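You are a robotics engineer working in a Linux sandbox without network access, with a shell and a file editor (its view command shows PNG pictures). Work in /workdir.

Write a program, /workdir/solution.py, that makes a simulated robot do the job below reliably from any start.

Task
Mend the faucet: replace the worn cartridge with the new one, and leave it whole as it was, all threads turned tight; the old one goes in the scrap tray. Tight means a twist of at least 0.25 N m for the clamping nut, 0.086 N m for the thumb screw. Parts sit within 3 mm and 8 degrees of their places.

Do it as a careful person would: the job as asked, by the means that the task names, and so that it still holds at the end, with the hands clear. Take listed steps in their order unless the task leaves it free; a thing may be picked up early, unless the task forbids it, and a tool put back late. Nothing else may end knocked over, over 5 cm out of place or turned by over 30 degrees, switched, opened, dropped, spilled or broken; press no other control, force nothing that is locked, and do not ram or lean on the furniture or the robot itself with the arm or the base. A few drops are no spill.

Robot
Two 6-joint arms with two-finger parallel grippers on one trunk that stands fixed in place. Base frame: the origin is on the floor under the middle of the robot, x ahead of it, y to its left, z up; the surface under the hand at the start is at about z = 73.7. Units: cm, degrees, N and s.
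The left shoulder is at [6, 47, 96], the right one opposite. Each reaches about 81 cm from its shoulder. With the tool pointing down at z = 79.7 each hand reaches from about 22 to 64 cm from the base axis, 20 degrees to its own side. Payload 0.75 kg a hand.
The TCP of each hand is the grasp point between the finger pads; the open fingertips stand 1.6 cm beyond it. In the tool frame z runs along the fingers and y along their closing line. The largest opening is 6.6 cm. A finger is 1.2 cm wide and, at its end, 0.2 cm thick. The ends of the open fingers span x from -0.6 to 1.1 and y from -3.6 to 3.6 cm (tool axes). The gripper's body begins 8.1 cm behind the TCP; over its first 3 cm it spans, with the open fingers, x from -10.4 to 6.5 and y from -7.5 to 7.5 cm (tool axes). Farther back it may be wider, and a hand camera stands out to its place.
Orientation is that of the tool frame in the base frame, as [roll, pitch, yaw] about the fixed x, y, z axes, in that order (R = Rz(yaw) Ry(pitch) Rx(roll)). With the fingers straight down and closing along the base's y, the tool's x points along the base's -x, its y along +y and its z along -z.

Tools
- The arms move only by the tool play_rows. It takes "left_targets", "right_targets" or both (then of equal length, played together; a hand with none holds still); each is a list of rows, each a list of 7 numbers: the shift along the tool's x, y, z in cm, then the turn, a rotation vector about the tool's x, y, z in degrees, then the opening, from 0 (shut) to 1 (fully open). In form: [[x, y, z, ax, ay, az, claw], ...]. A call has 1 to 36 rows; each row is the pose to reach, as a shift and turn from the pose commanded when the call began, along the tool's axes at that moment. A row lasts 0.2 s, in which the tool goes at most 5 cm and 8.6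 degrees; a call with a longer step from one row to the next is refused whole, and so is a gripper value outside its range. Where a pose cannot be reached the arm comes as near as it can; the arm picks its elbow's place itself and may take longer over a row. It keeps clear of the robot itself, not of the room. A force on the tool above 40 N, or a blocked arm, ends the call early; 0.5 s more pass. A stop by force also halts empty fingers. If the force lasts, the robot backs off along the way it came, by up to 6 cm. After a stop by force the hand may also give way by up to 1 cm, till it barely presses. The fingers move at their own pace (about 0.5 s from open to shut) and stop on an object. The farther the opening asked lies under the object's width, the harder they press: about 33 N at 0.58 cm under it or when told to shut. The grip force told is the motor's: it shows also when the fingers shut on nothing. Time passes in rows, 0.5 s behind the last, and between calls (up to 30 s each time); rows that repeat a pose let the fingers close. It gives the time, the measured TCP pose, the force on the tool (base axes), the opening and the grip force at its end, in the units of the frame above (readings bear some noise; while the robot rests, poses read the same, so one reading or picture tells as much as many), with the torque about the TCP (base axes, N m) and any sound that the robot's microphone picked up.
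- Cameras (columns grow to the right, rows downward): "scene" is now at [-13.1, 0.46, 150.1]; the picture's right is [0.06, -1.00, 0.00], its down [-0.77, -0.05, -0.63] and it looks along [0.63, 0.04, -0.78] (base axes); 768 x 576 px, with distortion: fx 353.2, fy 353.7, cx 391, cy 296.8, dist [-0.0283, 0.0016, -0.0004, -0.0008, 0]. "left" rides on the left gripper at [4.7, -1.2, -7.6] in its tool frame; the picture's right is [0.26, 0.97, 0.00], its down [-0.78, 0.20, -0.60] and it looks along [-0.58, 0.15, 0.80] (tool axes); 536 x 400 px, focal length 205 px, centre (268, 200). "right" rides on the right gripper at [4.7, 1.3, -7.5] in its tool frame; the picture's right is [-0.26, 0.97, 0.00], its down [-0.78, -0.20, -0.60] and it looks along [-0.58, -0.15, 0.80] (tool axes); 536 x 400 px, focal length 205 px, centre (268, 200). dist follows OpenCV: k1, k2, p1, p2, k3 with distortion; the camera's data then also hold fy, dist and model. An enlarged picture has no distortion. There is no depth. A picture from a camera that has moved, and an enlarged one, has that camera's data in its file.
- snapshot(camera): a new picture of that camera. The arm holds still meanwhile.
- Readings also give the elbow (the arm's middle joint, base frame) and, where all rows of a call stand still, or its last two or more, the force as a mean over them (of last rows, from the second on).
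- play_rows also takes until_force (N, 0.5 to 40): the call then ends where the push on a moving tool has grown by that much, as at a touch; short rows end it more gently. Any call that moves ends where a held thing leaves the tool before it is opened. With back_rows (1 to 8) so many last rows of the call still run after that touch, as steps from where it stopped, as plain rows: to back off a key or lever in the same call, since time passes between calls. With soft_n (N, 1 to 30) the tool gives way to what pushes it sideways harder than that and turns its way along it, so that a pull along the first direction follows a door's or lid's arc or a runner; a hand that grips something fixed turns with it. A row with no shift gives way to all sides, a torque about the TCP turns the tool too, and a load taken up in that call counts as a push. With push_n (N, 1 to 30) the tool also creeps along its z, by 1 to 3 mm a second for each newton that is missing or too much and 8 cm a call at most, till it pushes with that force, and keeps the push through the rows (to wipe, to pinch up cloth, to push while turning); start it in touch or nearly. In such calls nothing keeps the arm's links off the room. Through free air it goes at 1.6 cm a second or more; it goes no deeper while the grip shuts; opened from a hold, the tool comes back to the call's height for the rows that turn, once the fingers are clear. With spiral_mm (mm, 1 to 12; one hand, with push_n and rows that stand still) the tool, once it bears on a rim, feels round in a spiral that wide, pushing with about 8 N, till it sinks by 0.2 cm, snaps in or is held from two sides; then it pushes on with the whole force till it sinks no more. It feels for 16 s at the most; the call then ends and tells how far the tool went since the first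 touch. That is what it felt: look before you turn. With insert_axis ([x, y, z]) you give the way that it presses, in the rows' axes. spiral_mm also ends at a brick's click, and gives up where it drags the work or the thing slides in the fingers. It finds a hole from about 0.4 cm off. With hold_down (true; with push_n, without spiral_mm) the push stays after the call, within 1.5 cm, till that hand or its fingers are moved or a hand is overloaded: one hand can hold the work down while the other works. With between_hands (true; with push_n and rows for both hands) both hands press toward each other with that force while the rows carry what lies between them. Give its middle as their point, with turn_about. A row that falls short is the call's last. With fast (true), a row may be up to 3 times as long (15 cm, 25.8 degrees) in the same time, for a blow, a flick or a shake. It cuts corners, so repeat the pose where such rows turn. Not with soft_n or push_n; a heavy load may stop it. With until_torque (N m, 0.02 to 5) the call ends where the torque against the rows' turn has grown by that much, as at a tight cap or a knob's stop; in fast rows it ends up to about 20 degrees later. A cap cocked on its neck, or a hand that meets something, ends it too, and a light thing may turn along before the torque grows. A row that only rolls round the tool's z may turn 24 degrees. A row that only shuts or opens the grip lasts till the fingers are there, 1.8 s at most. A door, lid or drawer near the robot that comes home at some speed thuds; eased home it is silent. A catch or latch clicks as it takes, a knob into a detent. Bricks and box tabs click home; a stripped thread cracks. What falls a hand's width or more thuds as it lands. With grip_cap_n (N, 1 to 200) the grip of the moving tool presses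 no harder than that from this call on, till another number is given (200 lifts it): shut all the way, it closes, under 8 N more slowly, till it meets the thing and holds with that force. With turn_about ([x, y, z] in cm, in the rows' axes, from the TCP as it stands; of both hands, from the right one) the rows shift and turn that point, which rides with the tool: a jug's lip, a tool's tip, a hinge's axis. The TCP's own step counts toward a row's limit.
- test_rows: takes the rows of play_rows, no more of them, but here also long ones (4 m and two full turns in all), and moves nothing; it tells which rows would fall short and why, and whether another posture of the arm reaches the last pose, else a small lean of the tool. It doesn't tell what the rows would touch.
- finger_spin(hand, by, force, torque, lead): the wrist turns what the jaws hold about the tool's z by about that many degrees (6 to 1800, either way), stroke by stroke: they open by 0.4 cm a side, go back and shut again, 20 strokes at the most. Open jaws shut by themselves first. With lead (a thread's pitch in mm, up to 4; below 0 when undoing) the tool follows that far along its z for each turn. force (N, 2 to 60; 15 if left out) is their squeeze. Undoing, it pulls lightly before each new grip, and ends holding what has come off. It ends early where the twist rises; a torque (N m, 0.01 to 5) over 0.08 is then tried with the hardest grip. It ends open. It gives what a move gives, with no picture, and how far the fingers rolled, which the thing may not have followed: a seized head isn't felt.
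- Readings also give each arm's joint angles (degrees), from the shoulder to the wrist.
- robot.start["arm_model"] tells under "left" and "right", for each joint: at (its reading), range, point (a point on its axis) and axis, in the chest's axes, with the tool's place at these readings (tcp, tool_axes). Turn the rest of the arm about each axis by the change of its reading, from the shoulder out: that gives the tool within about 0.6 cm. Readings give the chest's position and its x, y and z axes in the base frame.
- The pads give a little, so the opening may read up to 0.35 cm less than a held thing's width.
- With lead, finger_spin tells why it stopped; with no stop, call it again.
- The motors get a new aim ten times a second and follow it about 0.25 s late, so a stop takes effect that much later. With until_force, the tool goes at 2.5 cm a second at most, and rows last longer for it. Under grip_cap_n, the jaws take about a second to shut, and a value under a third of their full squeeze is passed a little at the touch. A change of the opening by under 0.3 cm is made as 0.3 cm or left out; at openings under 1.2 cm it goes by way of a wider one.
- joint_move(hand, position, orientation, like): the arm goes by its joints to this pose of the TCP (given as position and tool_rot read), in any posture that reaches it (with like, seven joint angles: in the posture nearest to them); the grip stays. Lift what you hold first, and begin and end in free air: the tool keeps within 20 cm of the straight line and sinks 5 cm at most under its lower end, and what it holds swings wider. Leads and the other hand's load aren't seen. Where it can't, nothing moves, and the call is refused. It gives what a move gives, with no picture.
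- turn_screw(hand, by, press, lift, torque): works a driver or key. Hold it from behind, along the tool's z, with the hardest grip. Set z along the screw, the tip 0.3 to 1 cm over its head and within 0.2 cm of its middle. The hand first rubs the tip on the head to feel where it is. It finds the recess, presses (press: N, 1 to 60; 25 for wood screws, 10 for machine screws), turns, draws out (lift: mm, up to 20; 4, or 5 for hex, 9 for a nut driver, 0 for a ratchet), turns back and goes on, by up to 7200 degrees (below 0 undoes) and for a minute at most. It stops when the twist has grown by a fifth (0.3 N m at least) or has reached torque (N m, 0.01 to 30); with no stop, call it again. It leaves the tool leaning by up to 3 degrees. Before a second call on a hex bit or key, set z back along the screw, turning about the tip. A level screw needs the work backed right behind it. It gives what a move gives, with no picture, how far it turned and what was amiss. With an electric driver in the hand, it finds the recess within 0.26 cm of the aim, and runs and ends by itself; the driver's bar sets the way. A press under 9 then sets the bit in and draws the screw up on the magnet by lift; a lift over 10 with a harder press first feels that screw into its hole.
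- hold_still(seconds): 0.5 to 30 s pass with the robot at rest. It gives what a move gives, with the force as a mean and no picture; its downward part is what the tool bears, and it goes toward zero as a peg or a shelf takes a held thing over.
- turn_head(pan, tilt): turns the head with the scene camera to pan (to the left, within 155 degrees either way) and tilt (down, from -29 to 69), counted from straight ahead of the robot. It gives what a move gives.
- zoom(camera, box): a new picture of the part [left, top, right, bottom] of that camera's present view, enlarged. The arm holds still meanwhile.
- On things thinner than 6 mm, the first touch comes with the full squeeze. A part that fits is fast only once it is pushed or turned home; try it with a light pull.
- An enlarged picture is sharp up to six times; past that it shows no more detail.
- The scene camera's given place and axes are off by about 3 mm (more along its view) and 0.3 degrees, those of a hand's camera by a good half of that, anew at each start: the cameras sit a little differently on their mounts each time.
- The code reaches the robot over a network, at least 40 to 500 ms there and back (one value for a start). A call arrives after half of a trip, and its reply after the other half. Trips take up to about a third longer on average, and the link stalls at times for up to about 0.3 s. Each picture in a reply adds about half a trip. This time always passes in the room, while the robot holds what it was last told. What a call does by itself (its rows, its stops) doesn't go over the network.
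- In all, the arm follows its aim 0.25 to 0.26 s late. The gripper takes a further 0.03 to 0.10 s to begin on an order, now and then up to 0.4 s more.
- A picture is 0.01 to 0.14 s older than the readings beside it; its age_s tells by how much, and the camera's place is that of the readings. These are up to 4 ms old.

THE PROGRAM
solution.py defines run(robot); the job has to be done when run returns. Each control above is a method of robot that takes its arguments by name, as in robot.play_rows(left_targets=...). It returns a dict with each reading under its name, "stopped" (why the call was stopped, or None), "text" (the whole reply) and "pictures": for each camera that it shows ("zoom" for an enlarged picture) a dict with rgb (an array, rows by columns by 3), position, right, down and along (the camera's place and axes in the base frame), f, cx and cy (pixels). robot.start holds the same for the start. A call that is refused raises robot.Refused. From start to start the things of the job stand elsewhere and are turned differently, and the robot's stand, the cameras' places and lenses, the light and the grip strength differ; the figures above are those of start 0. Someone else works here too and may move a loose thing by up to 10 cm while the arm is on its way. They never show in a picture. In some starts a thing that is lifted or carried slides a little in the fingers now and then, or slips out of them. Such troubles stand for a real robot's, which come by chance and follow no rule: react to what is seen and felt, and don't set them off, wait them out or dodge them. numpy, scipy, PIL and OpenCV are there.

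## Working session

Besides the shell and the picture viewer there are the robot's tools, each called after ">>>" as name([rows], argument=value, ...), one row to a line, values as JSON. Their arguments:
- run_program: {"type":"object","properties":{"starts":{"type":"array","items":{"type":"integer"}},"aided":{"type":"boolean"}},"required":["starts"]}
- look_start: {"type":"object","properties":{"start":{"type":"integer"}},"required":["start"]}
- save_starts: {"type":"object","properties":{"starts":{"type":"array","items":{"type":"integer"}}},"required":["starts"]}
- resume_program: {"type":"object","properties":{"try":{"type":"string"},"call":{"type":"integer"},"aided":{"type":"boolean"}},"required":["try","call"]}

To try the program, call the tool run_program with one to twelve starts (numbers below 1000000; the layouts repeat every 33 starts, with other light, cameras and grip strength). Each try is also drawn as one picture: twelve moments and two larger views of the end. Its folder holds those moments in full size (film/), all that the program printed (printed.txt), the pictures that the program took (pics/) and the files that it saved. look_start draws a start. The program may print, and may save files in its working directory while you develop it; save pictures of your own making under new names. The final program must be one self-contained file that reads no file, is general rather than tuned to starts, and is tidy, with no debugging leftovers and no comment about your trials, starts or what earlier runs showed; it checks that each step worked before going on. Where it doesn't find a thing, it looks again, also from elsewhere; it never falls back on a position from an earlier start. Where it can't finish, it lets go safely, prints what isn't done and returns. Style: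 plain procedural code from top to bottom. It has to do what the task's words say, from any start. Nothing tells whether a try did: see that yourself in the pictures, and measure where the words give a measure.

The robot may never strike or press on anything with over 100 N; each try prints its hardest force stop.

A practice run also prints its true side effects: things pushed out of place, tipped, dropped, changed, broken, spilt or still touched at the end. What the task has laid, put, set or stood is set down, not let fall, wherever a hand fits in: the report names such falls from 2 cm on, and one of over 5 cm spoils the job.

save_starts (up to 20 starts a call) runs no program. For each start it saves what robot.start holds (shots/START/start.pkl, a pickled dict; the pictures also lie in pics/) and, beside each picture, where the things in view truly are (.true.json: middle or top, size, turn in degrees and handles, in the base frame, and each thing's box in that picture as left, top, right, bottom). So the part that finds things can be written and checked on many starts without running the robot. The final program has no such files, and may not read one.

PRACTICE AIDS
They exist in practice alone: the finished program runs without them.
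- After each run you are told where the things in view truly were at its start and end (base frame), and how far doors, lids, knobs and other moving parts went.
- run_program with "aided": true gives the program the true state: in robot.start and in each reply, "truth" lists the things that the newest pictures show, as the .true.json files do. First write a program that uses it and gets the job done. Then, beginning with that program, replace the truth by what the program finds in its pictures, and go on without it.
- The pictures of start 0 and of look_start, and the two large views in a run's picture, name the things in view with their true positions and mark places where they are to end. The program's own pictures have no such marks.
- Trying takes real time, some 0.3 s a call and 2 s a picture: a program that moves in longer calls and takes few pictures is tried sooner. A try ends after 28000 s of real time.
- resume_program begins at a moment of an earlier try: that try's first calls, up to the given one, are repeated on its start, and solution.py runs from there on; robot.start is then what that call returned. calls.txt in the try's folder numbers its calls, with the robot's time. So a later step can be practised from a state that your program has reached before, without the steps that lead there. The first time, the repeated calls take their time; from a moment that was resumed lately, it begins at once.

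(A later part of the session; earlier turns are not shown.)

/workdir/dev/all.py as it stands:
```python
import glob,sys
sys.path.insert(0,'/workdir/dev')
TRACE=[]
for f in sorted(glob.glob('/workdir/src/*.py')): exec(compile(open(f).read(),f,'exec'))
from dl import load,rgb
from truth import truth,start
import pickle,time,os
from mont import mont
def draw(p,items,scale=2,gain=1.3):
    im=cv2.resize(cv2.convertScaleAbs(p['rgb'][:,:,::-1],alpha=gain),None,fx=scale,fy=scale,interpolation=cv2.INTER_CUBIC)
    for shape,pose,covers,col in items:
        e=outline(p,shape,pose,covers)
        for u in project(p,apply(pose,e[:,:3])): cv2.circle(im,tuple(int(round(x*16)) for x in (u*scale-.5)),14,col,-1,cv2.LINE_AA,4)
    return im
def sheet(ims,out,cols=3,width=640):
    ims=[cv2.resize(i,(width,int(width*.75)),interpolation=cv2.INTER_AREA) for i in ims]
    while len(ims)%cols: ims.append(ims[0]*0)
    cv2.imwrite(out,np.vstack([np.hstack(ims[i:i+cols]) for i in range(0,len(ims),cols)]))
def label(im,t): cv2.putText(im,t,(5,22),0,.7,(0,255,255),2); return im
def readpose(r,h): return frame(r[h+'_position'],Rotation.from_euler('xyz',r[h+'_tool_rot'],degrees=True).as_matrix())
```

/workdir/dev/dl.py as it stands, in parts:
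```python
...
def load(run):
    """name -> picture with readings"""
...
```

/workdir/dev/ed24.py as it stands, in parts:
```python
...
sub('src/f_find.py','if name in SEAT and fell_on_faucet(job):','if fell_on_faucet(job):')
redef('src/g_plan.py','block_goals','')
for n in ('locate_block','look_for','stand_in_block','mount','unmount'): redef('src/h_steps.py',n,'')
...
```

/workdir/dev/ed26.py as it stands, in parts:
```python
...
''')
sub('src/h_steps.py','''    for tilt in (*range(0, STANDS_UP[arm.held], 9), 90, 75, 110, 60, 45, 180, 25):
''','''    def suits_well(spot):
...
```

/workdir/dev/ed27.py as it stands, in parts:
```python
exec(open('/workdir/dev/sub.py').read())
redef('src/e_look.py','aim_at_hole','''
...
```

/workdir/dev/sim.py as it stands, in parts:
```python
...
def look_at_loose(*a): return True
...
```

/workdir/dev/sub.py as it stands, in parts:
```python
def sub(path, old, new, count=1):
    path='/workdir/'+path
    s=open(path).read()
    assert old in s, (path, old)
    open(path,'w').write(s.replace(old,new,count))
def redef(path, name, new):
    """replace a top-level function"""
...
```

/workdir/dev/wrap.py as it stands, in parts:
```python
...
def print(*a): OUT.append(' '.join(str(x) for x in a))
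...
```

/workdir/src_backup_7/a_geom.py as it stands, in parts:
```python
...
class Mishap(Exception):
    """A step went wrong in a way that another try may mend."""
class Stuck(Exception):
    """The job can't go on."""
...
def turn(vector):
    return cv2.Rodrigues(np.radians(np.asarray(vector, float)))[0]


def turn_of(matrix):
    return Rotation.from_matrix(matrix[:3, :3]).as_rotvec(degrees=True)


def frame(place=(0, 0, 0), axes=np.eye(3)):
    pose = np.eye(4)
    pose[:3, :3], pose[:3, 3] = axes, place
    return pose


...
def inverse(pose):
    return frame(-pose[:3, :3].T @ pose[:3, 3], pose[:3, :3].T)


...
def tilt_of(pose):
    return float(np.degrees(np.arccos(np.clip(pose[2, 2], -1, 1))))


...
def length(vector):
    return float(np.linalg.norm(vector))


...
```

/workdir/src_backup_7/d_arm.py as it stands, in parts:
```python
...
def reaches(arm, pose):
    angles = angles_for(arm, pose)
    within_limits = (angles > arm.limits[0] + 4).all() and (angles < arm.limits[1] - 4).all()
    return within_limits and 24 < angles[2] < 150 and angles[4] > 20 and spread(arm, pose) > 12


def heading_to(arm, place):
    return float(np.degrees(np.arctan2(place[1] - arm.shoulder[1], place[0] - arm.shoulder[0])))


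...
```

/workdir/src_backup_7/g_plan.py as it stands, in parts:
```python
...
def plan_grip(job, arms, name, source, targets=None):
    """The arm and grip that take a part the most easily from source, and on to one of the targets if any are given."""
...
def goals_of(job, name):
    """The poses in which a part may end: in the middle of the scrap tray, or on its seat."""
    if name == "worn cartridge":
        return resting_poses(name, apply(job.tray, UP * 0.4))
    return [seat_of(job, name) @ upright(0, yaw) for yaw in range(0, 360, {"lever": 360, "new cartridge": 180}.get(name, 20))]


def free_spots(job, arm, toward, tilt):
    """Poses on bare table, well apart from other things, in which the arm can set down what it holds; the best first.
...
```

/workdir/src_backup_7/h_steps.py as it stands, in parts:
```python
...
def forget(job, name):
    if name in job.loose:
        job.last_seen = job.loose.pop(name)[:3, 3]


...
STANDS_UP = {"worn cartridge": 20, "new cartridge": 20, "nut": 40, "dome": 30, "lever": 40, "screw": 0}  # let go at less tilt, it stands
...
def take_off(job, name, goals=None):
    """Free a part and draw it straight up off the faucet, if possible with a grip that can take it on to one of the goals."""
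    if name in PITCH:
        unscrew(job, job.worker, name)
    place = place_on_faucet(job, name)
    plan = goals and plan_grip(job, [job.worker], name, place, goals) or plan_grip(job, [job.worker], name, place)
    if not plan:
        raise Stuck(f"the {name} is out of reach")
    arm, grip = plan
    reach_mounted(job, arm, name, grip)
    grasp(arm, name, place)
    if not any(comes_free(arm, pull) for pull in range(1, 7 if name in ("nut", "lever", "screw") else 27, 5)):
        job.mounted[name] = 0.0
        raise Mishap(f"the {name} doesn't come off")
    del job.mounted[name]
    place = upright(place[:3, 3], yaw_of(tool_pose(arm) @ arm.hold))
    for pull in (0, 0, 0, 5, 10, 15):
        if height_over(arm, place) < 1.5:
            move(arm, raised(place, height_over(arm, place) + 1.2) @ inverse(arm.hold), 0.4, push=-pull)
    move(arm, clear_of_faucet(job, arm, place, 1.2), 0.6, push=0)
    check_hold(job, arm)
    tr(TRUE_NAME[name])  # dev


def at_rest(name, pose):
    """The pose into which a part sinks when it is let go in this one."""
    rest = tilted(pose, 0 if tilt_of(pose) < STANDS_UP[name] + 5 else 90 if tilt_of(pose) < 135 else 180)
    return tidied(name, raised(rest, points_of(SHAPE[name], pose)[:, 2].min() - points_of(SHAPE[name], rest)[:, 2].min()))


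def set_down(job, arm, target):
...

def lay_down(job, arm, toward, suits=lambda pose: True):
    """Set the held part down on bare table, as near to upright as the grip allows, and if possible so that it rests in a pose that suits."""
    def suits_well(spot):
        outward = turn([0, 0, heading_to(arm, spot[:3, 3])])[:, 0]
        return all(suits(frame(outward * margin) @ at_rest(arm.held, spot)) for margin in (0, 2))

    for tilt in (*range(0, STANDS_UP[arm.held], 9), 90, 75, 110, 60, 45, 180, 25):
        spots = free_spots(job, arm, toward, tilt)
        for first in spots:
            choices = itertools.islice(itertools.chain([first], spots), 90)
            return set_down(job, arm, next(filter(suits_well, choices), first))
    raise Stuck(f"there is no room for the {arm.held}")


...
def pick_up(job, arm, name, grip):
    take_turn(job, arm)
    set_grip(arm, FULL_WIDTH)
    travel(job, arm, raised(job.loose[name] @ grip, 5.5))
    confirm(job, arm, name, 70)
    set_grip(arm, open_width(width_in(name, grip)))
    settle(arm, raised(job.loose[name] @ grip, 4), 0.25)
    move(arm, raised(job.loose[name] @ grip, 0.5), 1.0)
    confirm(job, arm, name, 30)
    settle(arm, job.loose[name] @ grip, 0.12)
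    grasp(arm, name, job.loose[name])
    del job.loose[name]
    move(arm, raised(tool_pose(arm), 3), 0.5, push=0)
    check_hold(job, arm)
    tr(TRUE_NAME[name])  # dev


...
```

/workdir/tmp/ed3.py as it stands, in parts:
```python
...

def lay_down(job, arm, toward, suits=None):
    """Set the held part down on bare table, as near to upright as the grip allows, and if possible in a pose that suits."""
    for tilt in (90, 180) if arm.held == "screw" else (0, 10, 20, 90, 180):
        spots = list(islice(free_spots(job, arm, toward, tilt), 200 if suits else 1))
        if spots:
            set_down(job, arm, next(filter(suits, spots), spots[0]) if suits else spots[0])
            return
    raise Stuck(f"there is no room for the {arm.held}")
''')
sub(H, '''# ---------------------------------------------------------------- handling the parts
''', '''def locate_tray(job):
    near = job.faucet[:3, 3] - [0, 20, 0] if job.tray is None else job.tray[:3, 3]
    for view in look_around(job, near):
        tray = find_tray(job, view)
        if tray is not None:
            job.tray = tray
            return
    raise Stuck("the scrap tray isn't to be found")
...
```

```bash
cd /workdir && grep -B26 -A8 -m1 "MISHAP" runs/053_start44/dev.txt | cut -c1-170
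```

```text
      down 0 0 [ 0.14 -0.04 -0.07] [-9.5, -1.2, 13.7] [50.9, 47.0, 75.3]
set down nut [51.14 46.96 73.33] over -0.06924668109243726 tilt 0.31694016140193354
     true clamping nut [50.9, 47.0, 75.3] 159.0 0 [74.0, 76.6]
== checkpoint 190 scrap worn cartridge
   sight 0.57 [ 0.34  0.08 -0.02  0.39  0.28  0.96] [ 0.07 -0.02 -0.03  0.14  0.32  0.38]
[198] grasp worn cartridge t 345.6 [40.13 12.39 92.73] z [43.88  0.82] yaw 1.4 F [-0.36, -2.27, 4.87] T [0.21, 0.08, 0.3] w 0.93 30.0
[199] pulled 1 0.02 t 347.1 [40.14 12.39 92.75] z [43.57  0.92] yaw 1.5 F [6.7, -8.5, -15.1] T [-0.17, -0.16, -0.26] w 0.93 29.4
     true worn cartridge [40.5, 12.6, 90.0] -89.0 1 [86.6, 93.3]
[200] pulled 6 0.23 t 348.5 [40.15 12.26 92.98] z [44.14  0.77] yaw -0.9 F [2.7, -6.3, -19.6] T [-0.45, 0.35, -0.15] w 0.93 30.2
     true worn cartridge [40.5, 12.5, 90.2] -90.0 1 [86.9, 93.5]
[201] pulled 11 3.34 t 349.9 [41.24 11.59 96.31] z [47.46 -1.3 ] yaw -6.0 F [1.0, -2.0, -6.8] T [-0.14, 0.14, -0.14] w 0.93 29.8
     true worn cartridge [41.5, 12.0, 93.6] -94.0 6 [90.1, 97.1]
   hold worn cartridge 0.55 [5.29 0.17 4.11] change [ 0.61  0.13 -0.79] [ 0.29 10.33  1.77]
     true worn cartridge [40.0, 12.8, 93.2] -93.0 11 [89.6, 96.7]
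   hold worn cartridge 0.56 [5.28 0.12 4.15] change [-0.01 -0.06  0.04] [ 0.47 -0.06 -0.33]
      down 0 0 [ 0.16  0.19 -0.14] [-15.2, 6.2, 6.5] [76.3, 30.7, 77.4]
      down 0 0 [ 0.34  0.17 -0.16] [2.4, -2.2, 8.2] [76.4, 30.6, 77.4]
set down worn cartridge [76.84 30.67 73.23] over -0.164431693163678 tilt 0.7163797765886699
     true worn cartridge [76.4, 30.6, 77.4] -76.0 1 [74.0, 80.7]
== checkpoint 211 scrap worn cartridge
   loose worn cartridge 0.42 [77.03 30.69 73.09] change [ 0.2   0.01 -0.12] [-0.72 -0.35 12.75]
   settle 2 [0.37 0.07 1.79]
   loose worn cartridge 0.86 [76.92 30.69 73.04] change [-0.07 -0.06 -0.05] [-0.21  0.3   2.67]
   settle 2 [ 1.57 -0.73 15.48]
   settle 3 [ 1.65 -0.93 16.77]
Trying again: something holds the hand up
[224] MISHAP something holds the hand up
== checkpoint 224 scrap worn cartridge
Trying again: the worn cartridge lies out of reach
[224] MISHAP the worn cartridge lies out of reach
== checkpoint 224 scrap worn cartridge
   spots [(0.41, array([77. , 30.5, 73.4])), (0.4, array([79.5, 41. , 73.4])), (0.33, array([79.5, 49.5, 73.4])), (0.46, array([26. , 30.5, 73.4])), (0.46, array([26. , 3
   match worn cartridge 0.62 [77.61 30.76 72.96]
located worn cartridge [77.61 30.76 72.96] tilt 0.6195436753524479
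     true worn cartridge [76.5, 30.6, 77.4] -76.0 0 [74.1, 80.7]
```

View /workdir/runs/053_start44/film.png

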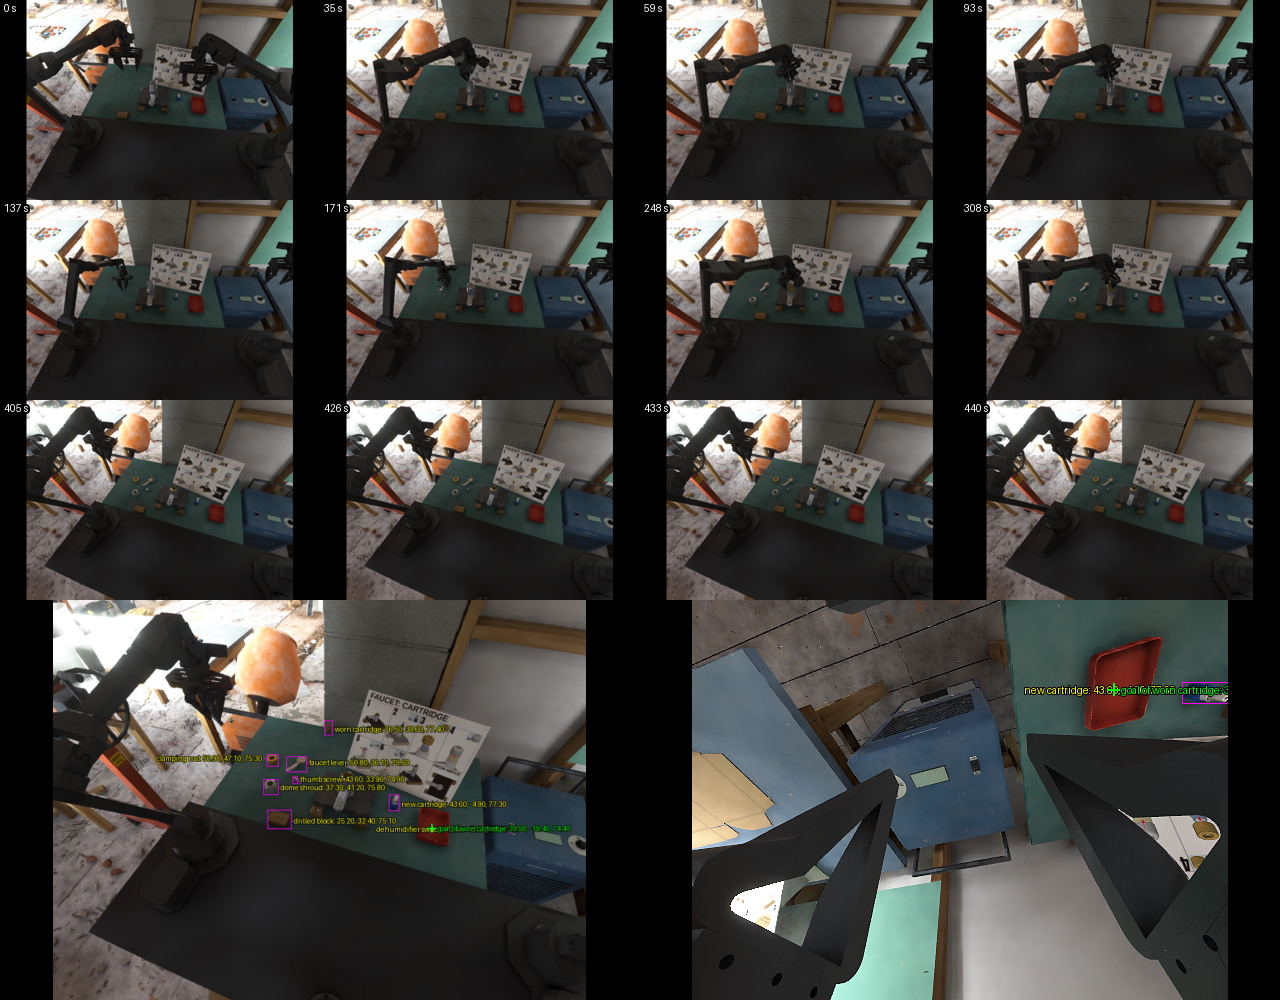

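```bash
cd /workdir && python3 - <<'E'
import pickle,numpy as np
np.set_printoptions(precision=1,suppress=True,linewidth=200)
log=pickle.load(open('runs/053_start44/log.pkl','rb'))
for i in range(210,226):
    n,kw,r,p=log[i]
    print(i+1,n,len(kw.get('left_targets',[])),r.get('left_position'),r.get('left_joint angles'),r.get('stopped'),[l[:200] for l in r['text'].split('\n') if 'reach' in l or 'short' in l])
for t in pickle.load(open('runs/053_start44/trace.pkl','rb')):
    if 211<t[-1]<225: print(t[-1],t[1],t[2],t[5])
E
```

```text
211 play_rows 5 [75.57, 31.54, 83.58] [20.7, 60.6, 0.0, 52.2, -67.9, 33.2, 83.5] None []
212 play_rows 2 [75.57, 31.54, 83.59] [20.7, 60.6, 0.0, 52.2, -67.8, 33.2, 83.5] None []
213 play_rows 5 [75.92, 31.63, 85.38] [20.0, 59.4, 0.0, 49.6, -57.6, 33.9, 71.4] None []
214 zoom 0 None None None []
215 play_rows 2 [75.92, 31.63, 85.38] [20.0, 59.4, 0.0, 49.6, -57.6, 33.9, 71.4] None []
216 play_rows 3 [76.25, 30.95, 85.61] [22.9, 69.3, 0.0, 29.5, -54.3, 50.7, 72.2] None []
217 play_rows 3 [76.4, 31.42, 85.74] [22.6, 70.4, 0.0, 27.0, -53.7, 52.1, 71.1] None []
218 play_rows 3 [75.9, 31.47, 83.79] [22.6, 70.3, 0.0, 30.3, -54.2, 50.8, 72.3] None []
219 play_rows 5 [77.34, 30.86, 87.87] [22.7, 70.8, 0.0, 24.0, -54.9, 50.8, 72.9] None []
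220 zoom 0 None None None []
221 play_rows 10 [77.55, 30.49, 95.55] [23.2, 66.7, 0.0, 19.9, -54.4, 53.6, 73.8] None []
222 play_rows 17 [77.64, 30.5, 95.3] [23.2, 68.6, 0.0, 16.4, -53.5, 54.7, 72.2] None []
223 play_rows 17 [77.73, 30.3, 96.58] [23.3, 69.0, 0.0, 13.5, -52.2, 55.2, 70.3] None []
224 joint_move 0 [77.81, 30.15, 96.9] [23.3, 69.5, 0.0, 12.2, -51.9, 55.2, 70.0] None []
225 play_rows 32 [29.45, 46.5, 111.61] [-1.1, -23.5, 0.0, 102.6, 2.8, 99.5, -3.1] None []
226 turn_head 0 [29.45, 46.5, 111.61] [-1.1, -23.5, 0.0, 102.6, 2.8, 99.5, -3.1] None []
213 [-20.7 -18.2  41.1  68.   33.1 -83.7] [-19.9 -20.   39.1  58.1  33.5 -71.9] [-19.9 -19.5  38.6  57.9  33.8 -71.8]
216 [-19.9 -19.5  38.6  57.9  33.8 -71.8] [-22.7  -8.2  18.4  54.5  51.  -72.4] [-22.9  -9.6  18.5  54.5  50.6 -72.5]
217 [-22.9  -9.6  18.5  54.5  50.6 -72.5] [-22.7  -8.2  18.4  54.5  51.  -72.4] [-22.6  -8.7  16.4  54.   51.8 -71.6]
218 [-22.6  -8.7  16.4  54.   51.8 -71.6] [-22.7  -8.2  18.4  54.5  51.  -72.4] [-22.6  -8.7  19.5  54.4  50.6 -72.5]
219 [-22.6  -8.7  19.5  54.4  50.6 -72.5] [-22.7  -3.8  16.2  56.2  49.8 -74.9] [-22.7  -8.3  13.4  55.3  50.6 -73.4]
221 [-22.7  -8.3  13.4  55.3  50.6 -73.4] [-23.3   4.7  -0.   52.1  56.7 -69. ] [-23.2 -12.4   9.5  54.7  53.3 -74.4]
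222 [-23.2 -12.4   9.5  54.7  53.3 -74.4] [-23.3   4.7  -0.   52.1  56.7 -69. ] [-23.2 -10.6   6.2  53.8  54.4 -72.8]
223 [-23.2 -10.6   6.2  53.8  54.4 -72.8] [-23.3   4.7  -0.   52.1  56.7 -69. ] [-23.2 -11.4   5.7  53.3  54.  -72.1]
```

```bash
cd /workdir && cat > dev/ed28.py <<'E'
exec(open('/workdir/dev/sub.py').read())
redef('src/h_steps.py','lay_down','''
def lay_down(job, arm, toward, suits=None):
    """Set the held part down on bare table: upright if the grip allows, and if possible so that it suits, or at least can be taken again."""
    name = arm.held

    def is_well_placed(spot, wish):
        outward = turn([0, 0, heading_to(arm, spot[:3, 3])])[:, 0]
        return all(wish(frame(outward * margin) @ at_rest(name, spot)) for margin in (2, 0))

    wishes = [wish for wish in (suits, lambda pose: plan_grip(job, job.arms.values(), name, pose)) if wish]
    for tilts in (range(0, STANDS_UP[name], 9), (90, 75, 110, 60, 45, 180, 25)):
        for wish, tilt in itertools.product(wishes, tilts):
            for spot in itertools.islice(free_spots(job, arm, toward, tilt), 90):
                if is_well_placed(spot, wish):
                    return set_down(job, arm, spot)
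    raise Stuck(f"there is no room for the {name}")
''')
redef('src/h_steps.py','confirm','''
def confirm(job, arm, name, grip, span):
    """Have the hand's camera make sure of a loose part's place."""
    expected = job.loose[name]
    if not look_at_loose(job, arm, name, span):
        forget(job, name)
        raise Mishap(f"the {name} is no longer where it was")
    pose = job.loose[name]
    if length((pose - expected)[:2, 3]) > 2.5 or length(turn_of(inverse(expected) @ pose)) > 25 or not reaches(arm, pose @ grip):
        raise Mishap(f"the {name} lies otherwise than it seemed")
''')
sub('src/h_steps.py','confirm(job, arm, name, 70)','confirm(job, arm, name, grip, 70)')
sub('src/h_steps.py','confirm(job, arm, name, 30)','confirm(job, arm, name, grip, 30)')
sub('src/g_plan.py','{"lever": 360, "new cartridge": 180}','{"lever": 360, "dome": 360, "new cartridge": 180}')
E
python3 dev/ed28.py; cat dev/sim.py dev/x11.py; for s in 43 45 46 47 49 50 51 4 48; do echo $s $(grep -h "insert \|strokes" runs/053_start$s/dev.txt | awk '/insert/{printf "%s:%s ", substr($2,1,3),$NF} /strokes/{printf "S%s/%d ",$3,$5-$4}'); done
```

```text
"""offline check of the planning alone: python3 dev/sim.py [starts]"""
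exec(open('/workdir/dev/all.py').read())
import builtins
LOG=[];BASE=0;TRUTH={};TRUE_NAME={k:k for k in SHAPE}
def nop(*a,**k): pass
print=tr=show=keep=checkpoint=nop; tell=builtins.print
EV=[]
def play(arm,aims):
    arm.angles=joint_angles(arm,aims[-1]); arm.aim=aims[-1]
    for a in aims:
        q=joint_angles(arm,a)
        if (q<arm.limits[0]).any() or (q>arm.limits[1]).any() or q[2]<5 or q[4]<8:
            if not EV or not EV[-1].startswith('LIM'): EV.append('LIM%s'%q.round())
    return True
def follow(arm,path,push=None): return play(arm,path)
def swing_to(arm,pose): play(arm,[pose])
def set_grip(arm,o,force=200): arm.opening=arm.width=o
def grasp(arm,name,pose,force=200):
    arm.held,arm.hold=name,inverse(tool_pose(arm))@pose; arm.span=arm.width=width_in(name,inverse(arm.hold))
    e='%s:%s%d'%(name[:3],arm.side[0].upper(),round(180-tilt_of(tool_pose(arm))))+('w%.1f/%d'%(arm.span,180-tilt_of(arm.hold)) if tilt_of(pose)>30 else '')
    if not EV or EV[-1]!=e: EV.append(e)
def sight(job,arm): arm.sightings.append(0); return True
def check_hold(job,arm): return True
def look_at_loose(*a): return True
def seat_error(*a): return 0,0
def lower(arm,target,floor,twist=0): move(arm,target@inverse(arm.hold))
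def work_down(*a): return 0
def screw_in(*a): return True
def locate_tray(job): pass
def hand_view(arm): pass
def tray_is_there(*a): return True
LAST={}
def locate(job,name): job.loose[name]=LAST[name]
_ps=plan_strokes
def plan_strokes(*a):
    r=_ps(*a); EV.append('(%d)'%(r[2]-r[1])); return r
_sd=set_down
def set_down(job,arm,t):
    EV.append('@%.0f,%.0f'%tuple(t[:2,3])); LAST[arm.held]=upright([*t[:2,3],t[2,3] if tilt_of(t)<1 else job.faucet[2,3]],yaw_of(t)) if tilt_of(t)<45 else t; EV.append('t%d'%round(tilt_of(t))) if tilt_of(t)>1 else 0; return _sd(job,arm,t)
def setup(s):
    T=truth(s); job=new_job(SimpleNamespace(start=start(s),Refused=OSError))
    d=T.get('dome shroud')
    if not d or 'new cartridge' not in T or 'scrap' not in T: return None
    job.faucet=F=upright([*d['centre'][:2], d['foot_top_z'][0] - 13.4], d['yaw'] + 90)
    c=T['new cartridge']; job.loose['new cartridge']=upright([*c['centre'][:2],F[2,3]],c['yaw']+90)
    job.tray=upright([*T['scrap']['top'][:2],F[2,3]],T['scrap']['yaw'])
    l=T.get('leaflet'); job.leaflet=upright([*l['centre'][:2],F[2,3]],l['yaw']+90)@frame([-8.6,0,0]) if l else F@frame([13,-16,0])
    job.worker, job.helper = sorted(job.arms.values(), key=lambda arm: length((arm.shoulder - job.faucet[:3, 3])[:2]))
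    G=apply(inverse(F),GRID); Lf=apply(inverse(job.leaflet),GRID); Tr=apply(inverse(job.tray),GRID)
    job.bare=(GRID[...,0]>24.5)&(G[...,0]>-21)&(G[...,1]<45)&(G[...,1]>-45)&~((abs(G[...,0]-3)<14)&(abs(G[...,1])<11.5))&~((abs(G[...,0]+15)<3)&(abs(G[...,1]-20)<4))&~((Lf[...,0]>-1)&(abs(Lf[...,1])<22))&~((abs(Tr[...,0])<7)&(abs(Tr[...,1])<6))
    for arm in job.arms.values(): swing_to(arm,rest_pose(arm))
    return job
if __name__=='__main__':
  for s in [int(a) for a in sys.argv[1:]] or sorted(int(x) for x in os.listdir('/workdir/shots')):
    job=setup(s)
    if not job: continue
    EV.clear(); t0=time.time()
    try:
        for step,name in STEPS:
            if step.__name__!='survey': persist(job,step,name)
    except Stuck as e: EV.append('STUCK %s'%e)
    tell(s,'%.0f'%length((job.worker.shoulder-job.faucet[:3,3])[:2]),' '.join(EV),'%.0fs'%(time.time()-t0))

def main(robot):
    rng = np.random.default_rng(int(abs(robot.start['left_position'][0] * 1000 + robot.start['right_position'][1] * 7777)) + SEED)
    real = Logged.__getattr__(robot, 'play_rows'); S = dict(n=0, armed=None, seen=set())
    def play_rows(**kw):
        job = JOB[0]; side = 'left' if 'left_targets' in kw else 'right'; arm = job.arms[side]; rows = kw[side + '_targets']
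        if arm.held and arm.held not in job.mounted and kw.get('fast'):
            if job.done not in S['seen']:
                S['seen'].add(job.done); S['armed'] = int(rng.integers(3, 42)) if rng.random() < 0.5 else None
            if S['armed'] is not None:
                k = S['armed']
                if k >= len(rows): S['armed'] -= len(rows)
                else:
                    S['armed'] = None
                    rows = [list(r) for r in rows[:k + 3]]
                    for r in rows[k:]: r[6] = min((WIDTH[arm.held] + 0.8) / 6.6, 1)
                    real(fast=True, **{side + '_targets': rows})
                    real(**{side + '_targets': [[0, 0, -2.5, 0, 0, 0, rows[-1][6]]] * 2})
                    r = real(**{side + '_targets': [[0, 0, 0, 0, 0, 0, 0]] * 4})
                    t = TRUTH.get(TRUE_NAME[arm.held], {})
                    tell('DROP', arm.held, np.round(r[side + '_position']), '->', t.get('centre'), t.get('tilt'))
                    return dict(r, stopped='left')
        return real(**kw)
    robot.play_rows = play_rows
    real_run(robot)
SEED = 0
43 S10/110 S10/150 new:0.18 nut:0.44 S10/140 dom:0.17 lev:0.03 scr:0.19 S10/110
45 S0/180 S0/180 new:0.30 nut:0.37 S0/180 S0/180 dom:0.13 lev:1.93 lev:0.01 scr:0.21 S0/180
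46 S0/180 S0/180 new:0.07 nut:0.46 S0/180 dom:0.13 lev:0.06 scr:0.18 S0/180
47 S0/180 S0/180 new:0.47 nut:0.45 S0/180 dom:0.13 lev:-0.01 scr:0.16 S0/180
49 S0/180 S0/180 new:0.59 nut:0.39 S0/180 dom:0.13 lev:0.02 scr:0.19 S0/180
50 S0/180 S0/180 new:0.45 nut:0.45 S0/180 dom:0.14 lev:0.06 scr:0.17 S0/180
51 S0/180 S0/180 new:0.15 nut:0.47 S0/180 dom:0.10 lev:0.07 scr:0.15 S0/180
4 S25/100 S18/80 new:0.08 nut:0.42 S18/80 dom:0.10 lev:0.04 scr:0.62 scr:0.19 S25/100
48 S38/90 S32/80 new:0.59 nut:0.42 S32/80 dom:0.15 lev:0.07 scr:1.26 scr:0.13 S38/90
```

```bash
cd /workdir && (python3 dev/sim.py $(seq 0 16) > tmp/s1.txt 2>&1 & python3 dev/sim.py $(seq 17 32) 44 48 > tmp/s2.txt 2>&1; wait); cat tmp/s1.txt tmp/s2.txt | cut -c1-260
```

```text
Traceback (most recent call last):
  File "/workdir/dev/sim.py", line 60, in <module>
    if step.__name__!='survey': persist(job,step,name)
                                ~~~~~~~^^^^^^^^^^^^^^^
  File "/workdir/src/i_job.py", line 164, in persist
    if step(job, name):
       ~~~~^^^^^^^^^^^
  File "/workdir/src/i_job.py", line 132, in tighten
    if name not in job.mounted and not install(job, name):
                                       ~~~~~~~^^^^^^^^^^^
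  File "/workdir/src/i_job.py", line 123, in install
    if name not in job.mounted and not deliver(job, name, goals_of(job, name), [job.worker], put_on):
                                       ~~~~~~~^^^^^^^^^^^^^^^^^^^^^^^^^^^^^^^^^^^^^^^^^^^^^^^^^^^^^^
  File "/workdir/src/i_job.py", line 74, in deliver
    if goal is not None and any(arm is other for other in arms) and put(job, arm, goal):
                                                                    ~~~^^^^^^^^^^^^^^^^
  File "/workdir/src/h_steps.py", line 284, in put_on
    if not insert(job, arm, aim_at_hole(job, arm, target) if name == "screw" else target):
                            ~~~~~~~~~~~^^^^^^^^^^^^^^^^^^
  File "/workdir/src/e_look.py", line 100, in aim_at_hole
    picture = hand_close_up(arm, shape[:1], lever, 30)
  File "/workdir/src/e_look.py", line 59, in hand_close_up
    return close_up(arm.robot, arm.side, arm.view, points_of(shape, pose), margin)
  File "/workdir/src/e_look.py", line 55, in close_up
    return robot.zoom(camera=camera, box=np.round(np.r_[middle - half, middle + half]).astype(int).tolist())["pictures"]["zoom"]
           ^^^^^^^^^^
AttributeError: 'types.SimpleNamespace' object has no attribute 'zoom'
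Traceback (most recent call last):
  File "/workdir/dev/sim.py", line 60, in <module>
    if step.__name__!='survey': persist(job,step,name)
                                ~~~~~~~^^^^^^^^^^^^^^^
  File "/workdir/src/i_job.py", line 164, in persist
    if step(job, name):
       ~~~~^^^^^^^^^^^
  File "/workdir/src/i_job.py", line 132, in tighten
    if name not in job.mounted and not install(job, name):
                                       ~~~~~~~^^^^^^^^^^^
  File "/workdir/src/i_job.py", line 123, in install
    if name not in job.mounted and not deliver(job, name, goals_of(job, name), [job.worker], put_on):
                                       ~~~~~~~^^^^^^^^^^^^^^^^^^^^^^^^^^^^^^^^^^^^^^^^^^^^^^^^^^^^^^
  File "/workdir/src/i_job.py", line 74, in deliver
    if goal is not None and any(arm is other for other in arms) and put(job, arm, goal):
                                                                    ~~~^^^^^^^^^^^^^^^^
  File "/workdir/src/h_steps.py", line 284, in put_on
    if not insert(job, arm, aim_at_hole(job, arm, target) if name == "screw" else target):
                            ~~~~~~~~~~~^^^^^^^^^^^^^^^^^^
  File "/workdir/src/e_look.py", line 100, in aim_at_hole
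    picture = hand_close_up(arm, shape[:1], lever, 30)
  File "/workdir/src/e_look.py", line 59, in hand_close_up
    return close_up(arm.robot, arm.side, arm.view, points_of(shape, pose), margin)
  File "/workdir/src/e_look.py", line 55, in close_up
    return robot.zoom(camera=camera, box=np.round(np.r_[middle - half, middle + half]).astype(int).tolist())["pictures"]["zoom"]
           ^^^^^^^^^^
AttributeError: 'types.SimpleNamespace' object has no attribute 'zoom'
```

```bash
cd /workdir && sed -i 's/^def look_at_loose(\*a): return True/def look_at_loose(*a): return True\ndef aim_at_hole(job,arm,t): return t/' dev/sim.py && (python3 dev/sim.py $(seq 0 16) > tmp/s1.txt 2>&1 & python3 dev/sim.py $(seq 17 32) 44 48 > tmp/s2.txt 2>&1; wait); cat tmp/s1.txt tmp/s2.txt | tail -40 | cut -c1-260
```

```text
0 47 (180) scr:L0 scr:L38 @42,34 t75 lev:L0 @52,32 dom:L0 @38,42 (180) nut:L0 @50,42 wor:L18 @34,-10 new:L0 nut:L0 dom:L0 lev:L0 scr:L35w1.7/54 39s
1 45 (180) scr:L0 scr:L38 @42,35 t75 lev:L0 @52,36 dom:L0 @38,44 (180) nut:L0 @50,47 wor:L38 @36,-16 new:L10 nut:L0 dom:L0 lev:L0 scr:L35w1.7/54 28s
2 52 (180) scr:L0 scr:L38 @44,28 t75 lev:L0 @39,36 dom:L0 @54,28 (180) nut:L0 @50,40 wor:L32 @45,-10 new:L10 nut:L0 dom:L0 lev:L0 scr:L35w1.7/55 21s
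3 45 (180) scr:L0 scr:L38 @34,40 t75 lev:L0 @45,44 dom:L0 @34,50 (180) nut:L0 @52,53 wor:L0 @34,-2 wor:R25 @59,-9 new:L0 nut:L0 dom:L0 lev:L0 scr:L35w1.7/54 25s
4 61 (100) scr:R25 scr:R38 @32,-38 t75 lev:R25 @52,-54 dom:R18 @38,-44 (80) nut:R18 @63,-61 wor:R18 @28,-23 new:R18 nut:R18 dom:R18 lev:R25 scr:R35w1.7/54 24s
5 50 (180) scr:L0 scr:L38 @45,35 t75 lev:L0 @56,38 dom:L0 @36,41 (180) nut:L0 @46,46 wor:L0 @33,-2 wor:R0 @49,-16 new:L25 nut:L0 dom:L0 lev:L0 scr:L35w1.7/54 20s
6 55 (180) scr:L0 scr:L38 @48,30 t75 lev:L0 @58,29 dom:L0 @46,41 (180) nut:L0 @58,41 wor:L25 @34,-14 new:L10 nut:L0 dom:L0 lev:L0 scr:L45w1.7/44 28s
7 43 (180) scr:L0 scr:L38 @42,40 t75 lev:L0 @52,40 dom:L0 @33,44 (180) nut:L0 @44,50 wor:L32 @38,-13 new:L0 nut:L0 dom:L0 lev:L0 scr:L35w1.7/54 21s
8 48 (180) scr:L0 scr:L38 @45,34 t75 lev:L0 @56,34 dom:L0 @40,42 (180) nut:L0 @52,46 wor:L38 @37,-17 new:L25 nut:L0 dom:L0 lev:L0 scr:L35w1.7/54 22s
9 48 (180) scr:L0 scr:L38 @44,35 t75 lev:L0 @54,35 dom:L0 @36,41 (180) nut:L0 @48,46 wor:L44 @41,-17 new:L0 nut:L0 dom:L0 lev:L0 scr:L35w1.7/54 18s
10 56 (130) scr:L10 scr:L38 @45,26 t75 lev:L10 @45,36 dom:L10 @56,26 (160) nut:L10 @57,38 wor:L10 @28,12 wor:R25 @34,-26 new:L25 nut:L10 dom:L10 lev:L10 scr:L35w1.7/54 21s
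11 49 (180) scr:L0 scr:L38 @44,32 t75 lev:L0 @54,32 dom:L0 @38,40 (180) nut:L0 @48,46 wor:L50 @39,-19 new:L18 nut:L0 dom:L0 lev:L0 scr:L35w1.7/54 22s
12 50 (180) scr:L0 scr:L38 @46,40 t75 lev:L0 @57,40 dom:L0 @46,50 (180) nut:L0 @60,50 wor:L38 @45,-13 new:L18 nut:L0 dom:L0 lev:L0 scr:L35w1.7/54 27s
13 46 (180) scr:L0 scr:L38 @42,34 t75 lev:L0 @52,32 dom:L0 @36,41 (180) nut:L0 @48,42 wor:L38 @34,-18 new:L0 nut:L0 dom:L0 lev:L0 scr:L35w1.7/54 18s
14 52 (180) scr:L0 scr:L38 @50,38 t75 lev:L0 @60,36 dom:L0 @48,48 (180) nut:L0 @60,48 wor:L18 @47,-3 new:L0 nut:L0 dom:L0 lev:L0 scr:L35w1.7/54 22s
15 49 (180) scr:L0 scr:L38 @44,35 t75 lev:L0 @33,34 dom:L0 @54,38 (180) nut:L0 @39,44 wor:L44 @44,-14 new:L18 nut:L0 dom:L0 lev:L0 scr:L35w1.7/54 17s
16 51 (180) scr:L0 scr:L38 @48,35 t75 lev:L0 @58,34 dom:L0 @46,46 (180) nut:L0 @58,46 wor:L25 @46,-5 new:L0 nut:L0 dom:L0 lev:L0 scr:L35w1.7/54 20s
17 50 (180) scr:L0 scr:L38 @45,34 t75 lev:L0 @56,34 dom:L0 @39,41 (180) nut:L0 @50,47 wor:L50 @42,-18 new:L0 nut:L0 dom:L0 lev:L0 scr:L35w1.7/54 39s
18 45 (180) scr:L0 scr:L38 @44,40 t75 lev:L0 @54,40 dom:L0 @39,48 (180) nut:L0 @51,50 wor:L18 @33,-10 new:L0 nut:L0 dom:L0 lev:L0 scr:L35w1.7/55 29s
19 49 (180) scr:L0 scr:L38 @42,30 t75 lev:L0 @52,30 dom:L0 @33,35 (180) nut:L0 @44,41 wor:L0 @27,-6 wor:R0 @39,-22 new:L10 nut:L0 dom:L0 lev:L0 scr:L35w1.7/54 47s
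20 43 (180) scr:L0 scr:L38 @45,46 t75 lev:L0 @56,46 dom:L0 @40,54 (180) nut:L0 @52,56 wor:L10 @39,-3 new:L18 nut:L0 dom:L0 lev:L0 scr:L35w1.7/55 21s
21 54 (180) scr:L0 scr:L38 @44,28 t75 lev:L0 @54,29 dom:L0 @36,35 (180) nut:L0 @45,42 wor:L38 @44,-12 new:L0 nut:L0 dom:L0 lev:L0 scr:L35w1.7/54 18s
22 47 (180) scr:L0 scr:L38 @44,35 t75 lev:L0 @54,36 dom:L0 @34,40 (180) nut:L0 @45,46 wor:L44 @41,-17 new:L25 nut:L0 dom:L0 lev:L0 scr:L35w1.7/54 24s
23 39 (180) scr:L0 scr:L38 @42,47 t75 lev:L0 @52,48 dom:L0 @33,52 (180) nut:L0 @44,58 wor:L18 @42,-6 new:L0 nut:L0 dom:L0 lev:L0 scr:L35w1.7/54 17s
24 50 (180) scr:L0 scr:L38 @44,30 t75 lev:L0 @34,35 dom:L0 @54,32 (180) nut:L0 @45,41 wor:L0 @28,-4 wor:R0 @43,-22 new:L10 nut:L0 dom:L0 lev:L0 scr:L35w1.7/54 32s
25 45 (180) scr:L0 scr:L38 @44,36 t75 lev:L0 @54,36 dom:L0 @36,42 (180) nut:L0 @45,50 wor:L32 @37,-15 new:L0 nut:L0 dom:L0 lev:L0 scr:L35w1.7/55 17s
26 40 (180) scr:L0 scr:L38 @42,44 t75 lev:L0 @52,46 dom:L0 @33,48 (180) nut:L0 @44,54 wor:L25 @40,-9 new:L0 nut:L0 dom:L0 lev:L0 scr:L35w1.7/54 21s
27 49 (180) scr:L0 scr:L38 @39,35 t75 lev:L0 @50,40 dom:L0 @39,46 (180) nut:L0 @32,29 wor:L44 @54,-8 new:L32 nut:L0 dom:L0 lev:L0 scr:L35w1.7/54 17s
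28 36 (180) scr:L0 scr:L38 @42,50 t75 lev:L0 @52,52 dom:L0 @33,54 (180) nut:L0 @44,60 wor:L0 @42,10 new:L0 nut:L0 dom:L0 lev:L0 scr:L35w1.7/54 24s
29 49 (180) scr:L0 scr:L38 @42,35 t75 lev:L0 @52,38 dom:L0 @44,46 (180) nut:L0 @56,48 wor:L0 @33,-4 wor:R0 @48,-16 new:L10 nut:L0 dom:L0 lev:L0 scr:L35w1.7/54 23s
30 39 (180) scr:L0 scr:L38 @40,42 t75 lev:L0 @51,42 dom:L0 @33,48 (180) nut:L0 @45,53 wor:L18 @35,-10 new:L0 nut:L0 dom:L0 lev:L0 scr:L35w1.7/54 19s
31 50 (180) scr:L0 scr:L38 @42,29 t75 lev:L0 @52,28 dom:L0 @39,40 (180) nut:L0 @52,40 wor:L50 @32,-22 new:L0 nut:L0 dom:L0 lev:L0 scr:L35w1.7/55 23s
32 49 (180) scr:L0 scr:L38 @44,32 t75 lev:L0 @54,32 dom:L0 @39,41 (180) nut:L0 @52,44 wor:L25 @32,-15 new:L18 nut:L0 dom:L0 lev:L0 scr:L35w1.7/55 20s
44 49 (180) scr:L0 scr:L38 @44,32 t75 lev:L0 @54,32 dom:L0 @38,40 (180) nut:L0 @48,46 wor:L50 @39,-19 new:L18 nut:L0 dom:L0 lev:L0 scr:L35w1.7/54 10s
48 64 (90) scr:L38 @63,26 t75 lev:L25 @64,36 dom:L25 @46,23 (80) nut:L32 nut:L25 @62,46 wor:L32 @36,-15 new:R10 @34,-1 new:L25 nut:L25 dom:L25 lev:L25 scr:L45w1.7/45 7s
```

```bash
cd /workdir && cat > dev/ed29.py <<'E'
exec(open('/workdir/dev/sub.py').read())
sub('src/h_steps.py','''    plan = goals and plan_grip(job, [job.worker], name, place, goals) or plan_grip(job, [job.worker], name, place)
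    if not plan:
        raise''','''    plan = plan_grip(job, [job.worker], name, place, goals)
    if goals and (not plan or tilt_of(plan[1]) < 140):
        plan = plan_grip(job, [job.worker], name, place)
    if not plan:
        raise''')
sub('src/h_steps.py','if possible with a grip that can take it on to one of the goals."""','if possible with a fairly upright grip that can take it on to one of the goals."""')
sub('dev/x11.py',"""                    real(**{side + '_targets': [[0, 0, -2.5, 0, 0, 0, rows[-1][6]]] * 2})\n""","")
E
python3 dev/ed29.py; python3 dev/sim.py 9 11 15 17 22 27 31 | cut -c1-260; sed -i 's/^SEED = .*/SEED = 11/' dev/x11.py; python3 dev/mk.py dev/x11.py
```

```text
9 48 (180) scr:L0 scr:L38 @44,35 t75 lev:L0 @54,35 dom:L0 @36,41 (180) nut:L0 @48,46 wor:L0 @32,-4 wor:R0 @41,-17 new:L0 nut:L0 dom:L0 lev:L0 scr:L35w1.7/54 9s
11 49 (180) scr:L0 scr:L38 @44,32 t75 lev:L0 @54,32 dom:L0 @38,40 (180) nut:L0 @48,46 wor:L0 @30,-6 wor:R0 @39,-19 new:L18 nut:L0 dom:L0 lev:L0 scr:L35w1.7/54 9s
15 49 (180) scr:L0 scr:L38 @44,35 t75 lev:L0 @33,34 dom:L0 @54,38 (180) nut:L0 @39,44 wor:L0 @32,-4 wor:R0 @44,-14 new:L18 nut:L0 dom:L0 lev:L0 scr:L35w1.7/54 7s
17 50 (180) scr:L0 scr:L38 @45,34 t75 lev:L0 @56,34 dom:L0 @39,41 (180) nut:L0 @50,47 wor:L0 @33,-4 wor:R0 @42,-18 new:L0 nut:L0 dom:L0 lev:L0 scr:L35w1.7/54 9s
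22 47 (180) scr:L0 scr:L38 @44,35 t75 lev:L0 @54,36 dom:L0 @34,40 (180) nut:L0 @45,46 wor:L0 @32,-4 wor:R0 @41,-17 new:L25 nut:L0 dom:L0 lev:L0 scr:L35w1.7/54 8s
27 49 (180) scr:L0 scr:L38 @39,35 t75 lev:L0 @50,40 dom:L0 @39,46 (180) nut:L0 @32,29 wor:L0 @30,-1 wor:R10 @54,-8 new:L32 nut:L0 dom:L0 lev:L0 scr:L35w1.7/54 8s
31 50 (180) scr:L0 scr:L38 @42,29 t75 lev:L0 @52,28 dom:L0 @39,40 (180) nut:L0 @52,40 wor:L0 @32,-6 wor:R0 @32,-22 new:L0 nut:L0 dom:L0 lev:L0 scr:L35w1.7/55 8s
```

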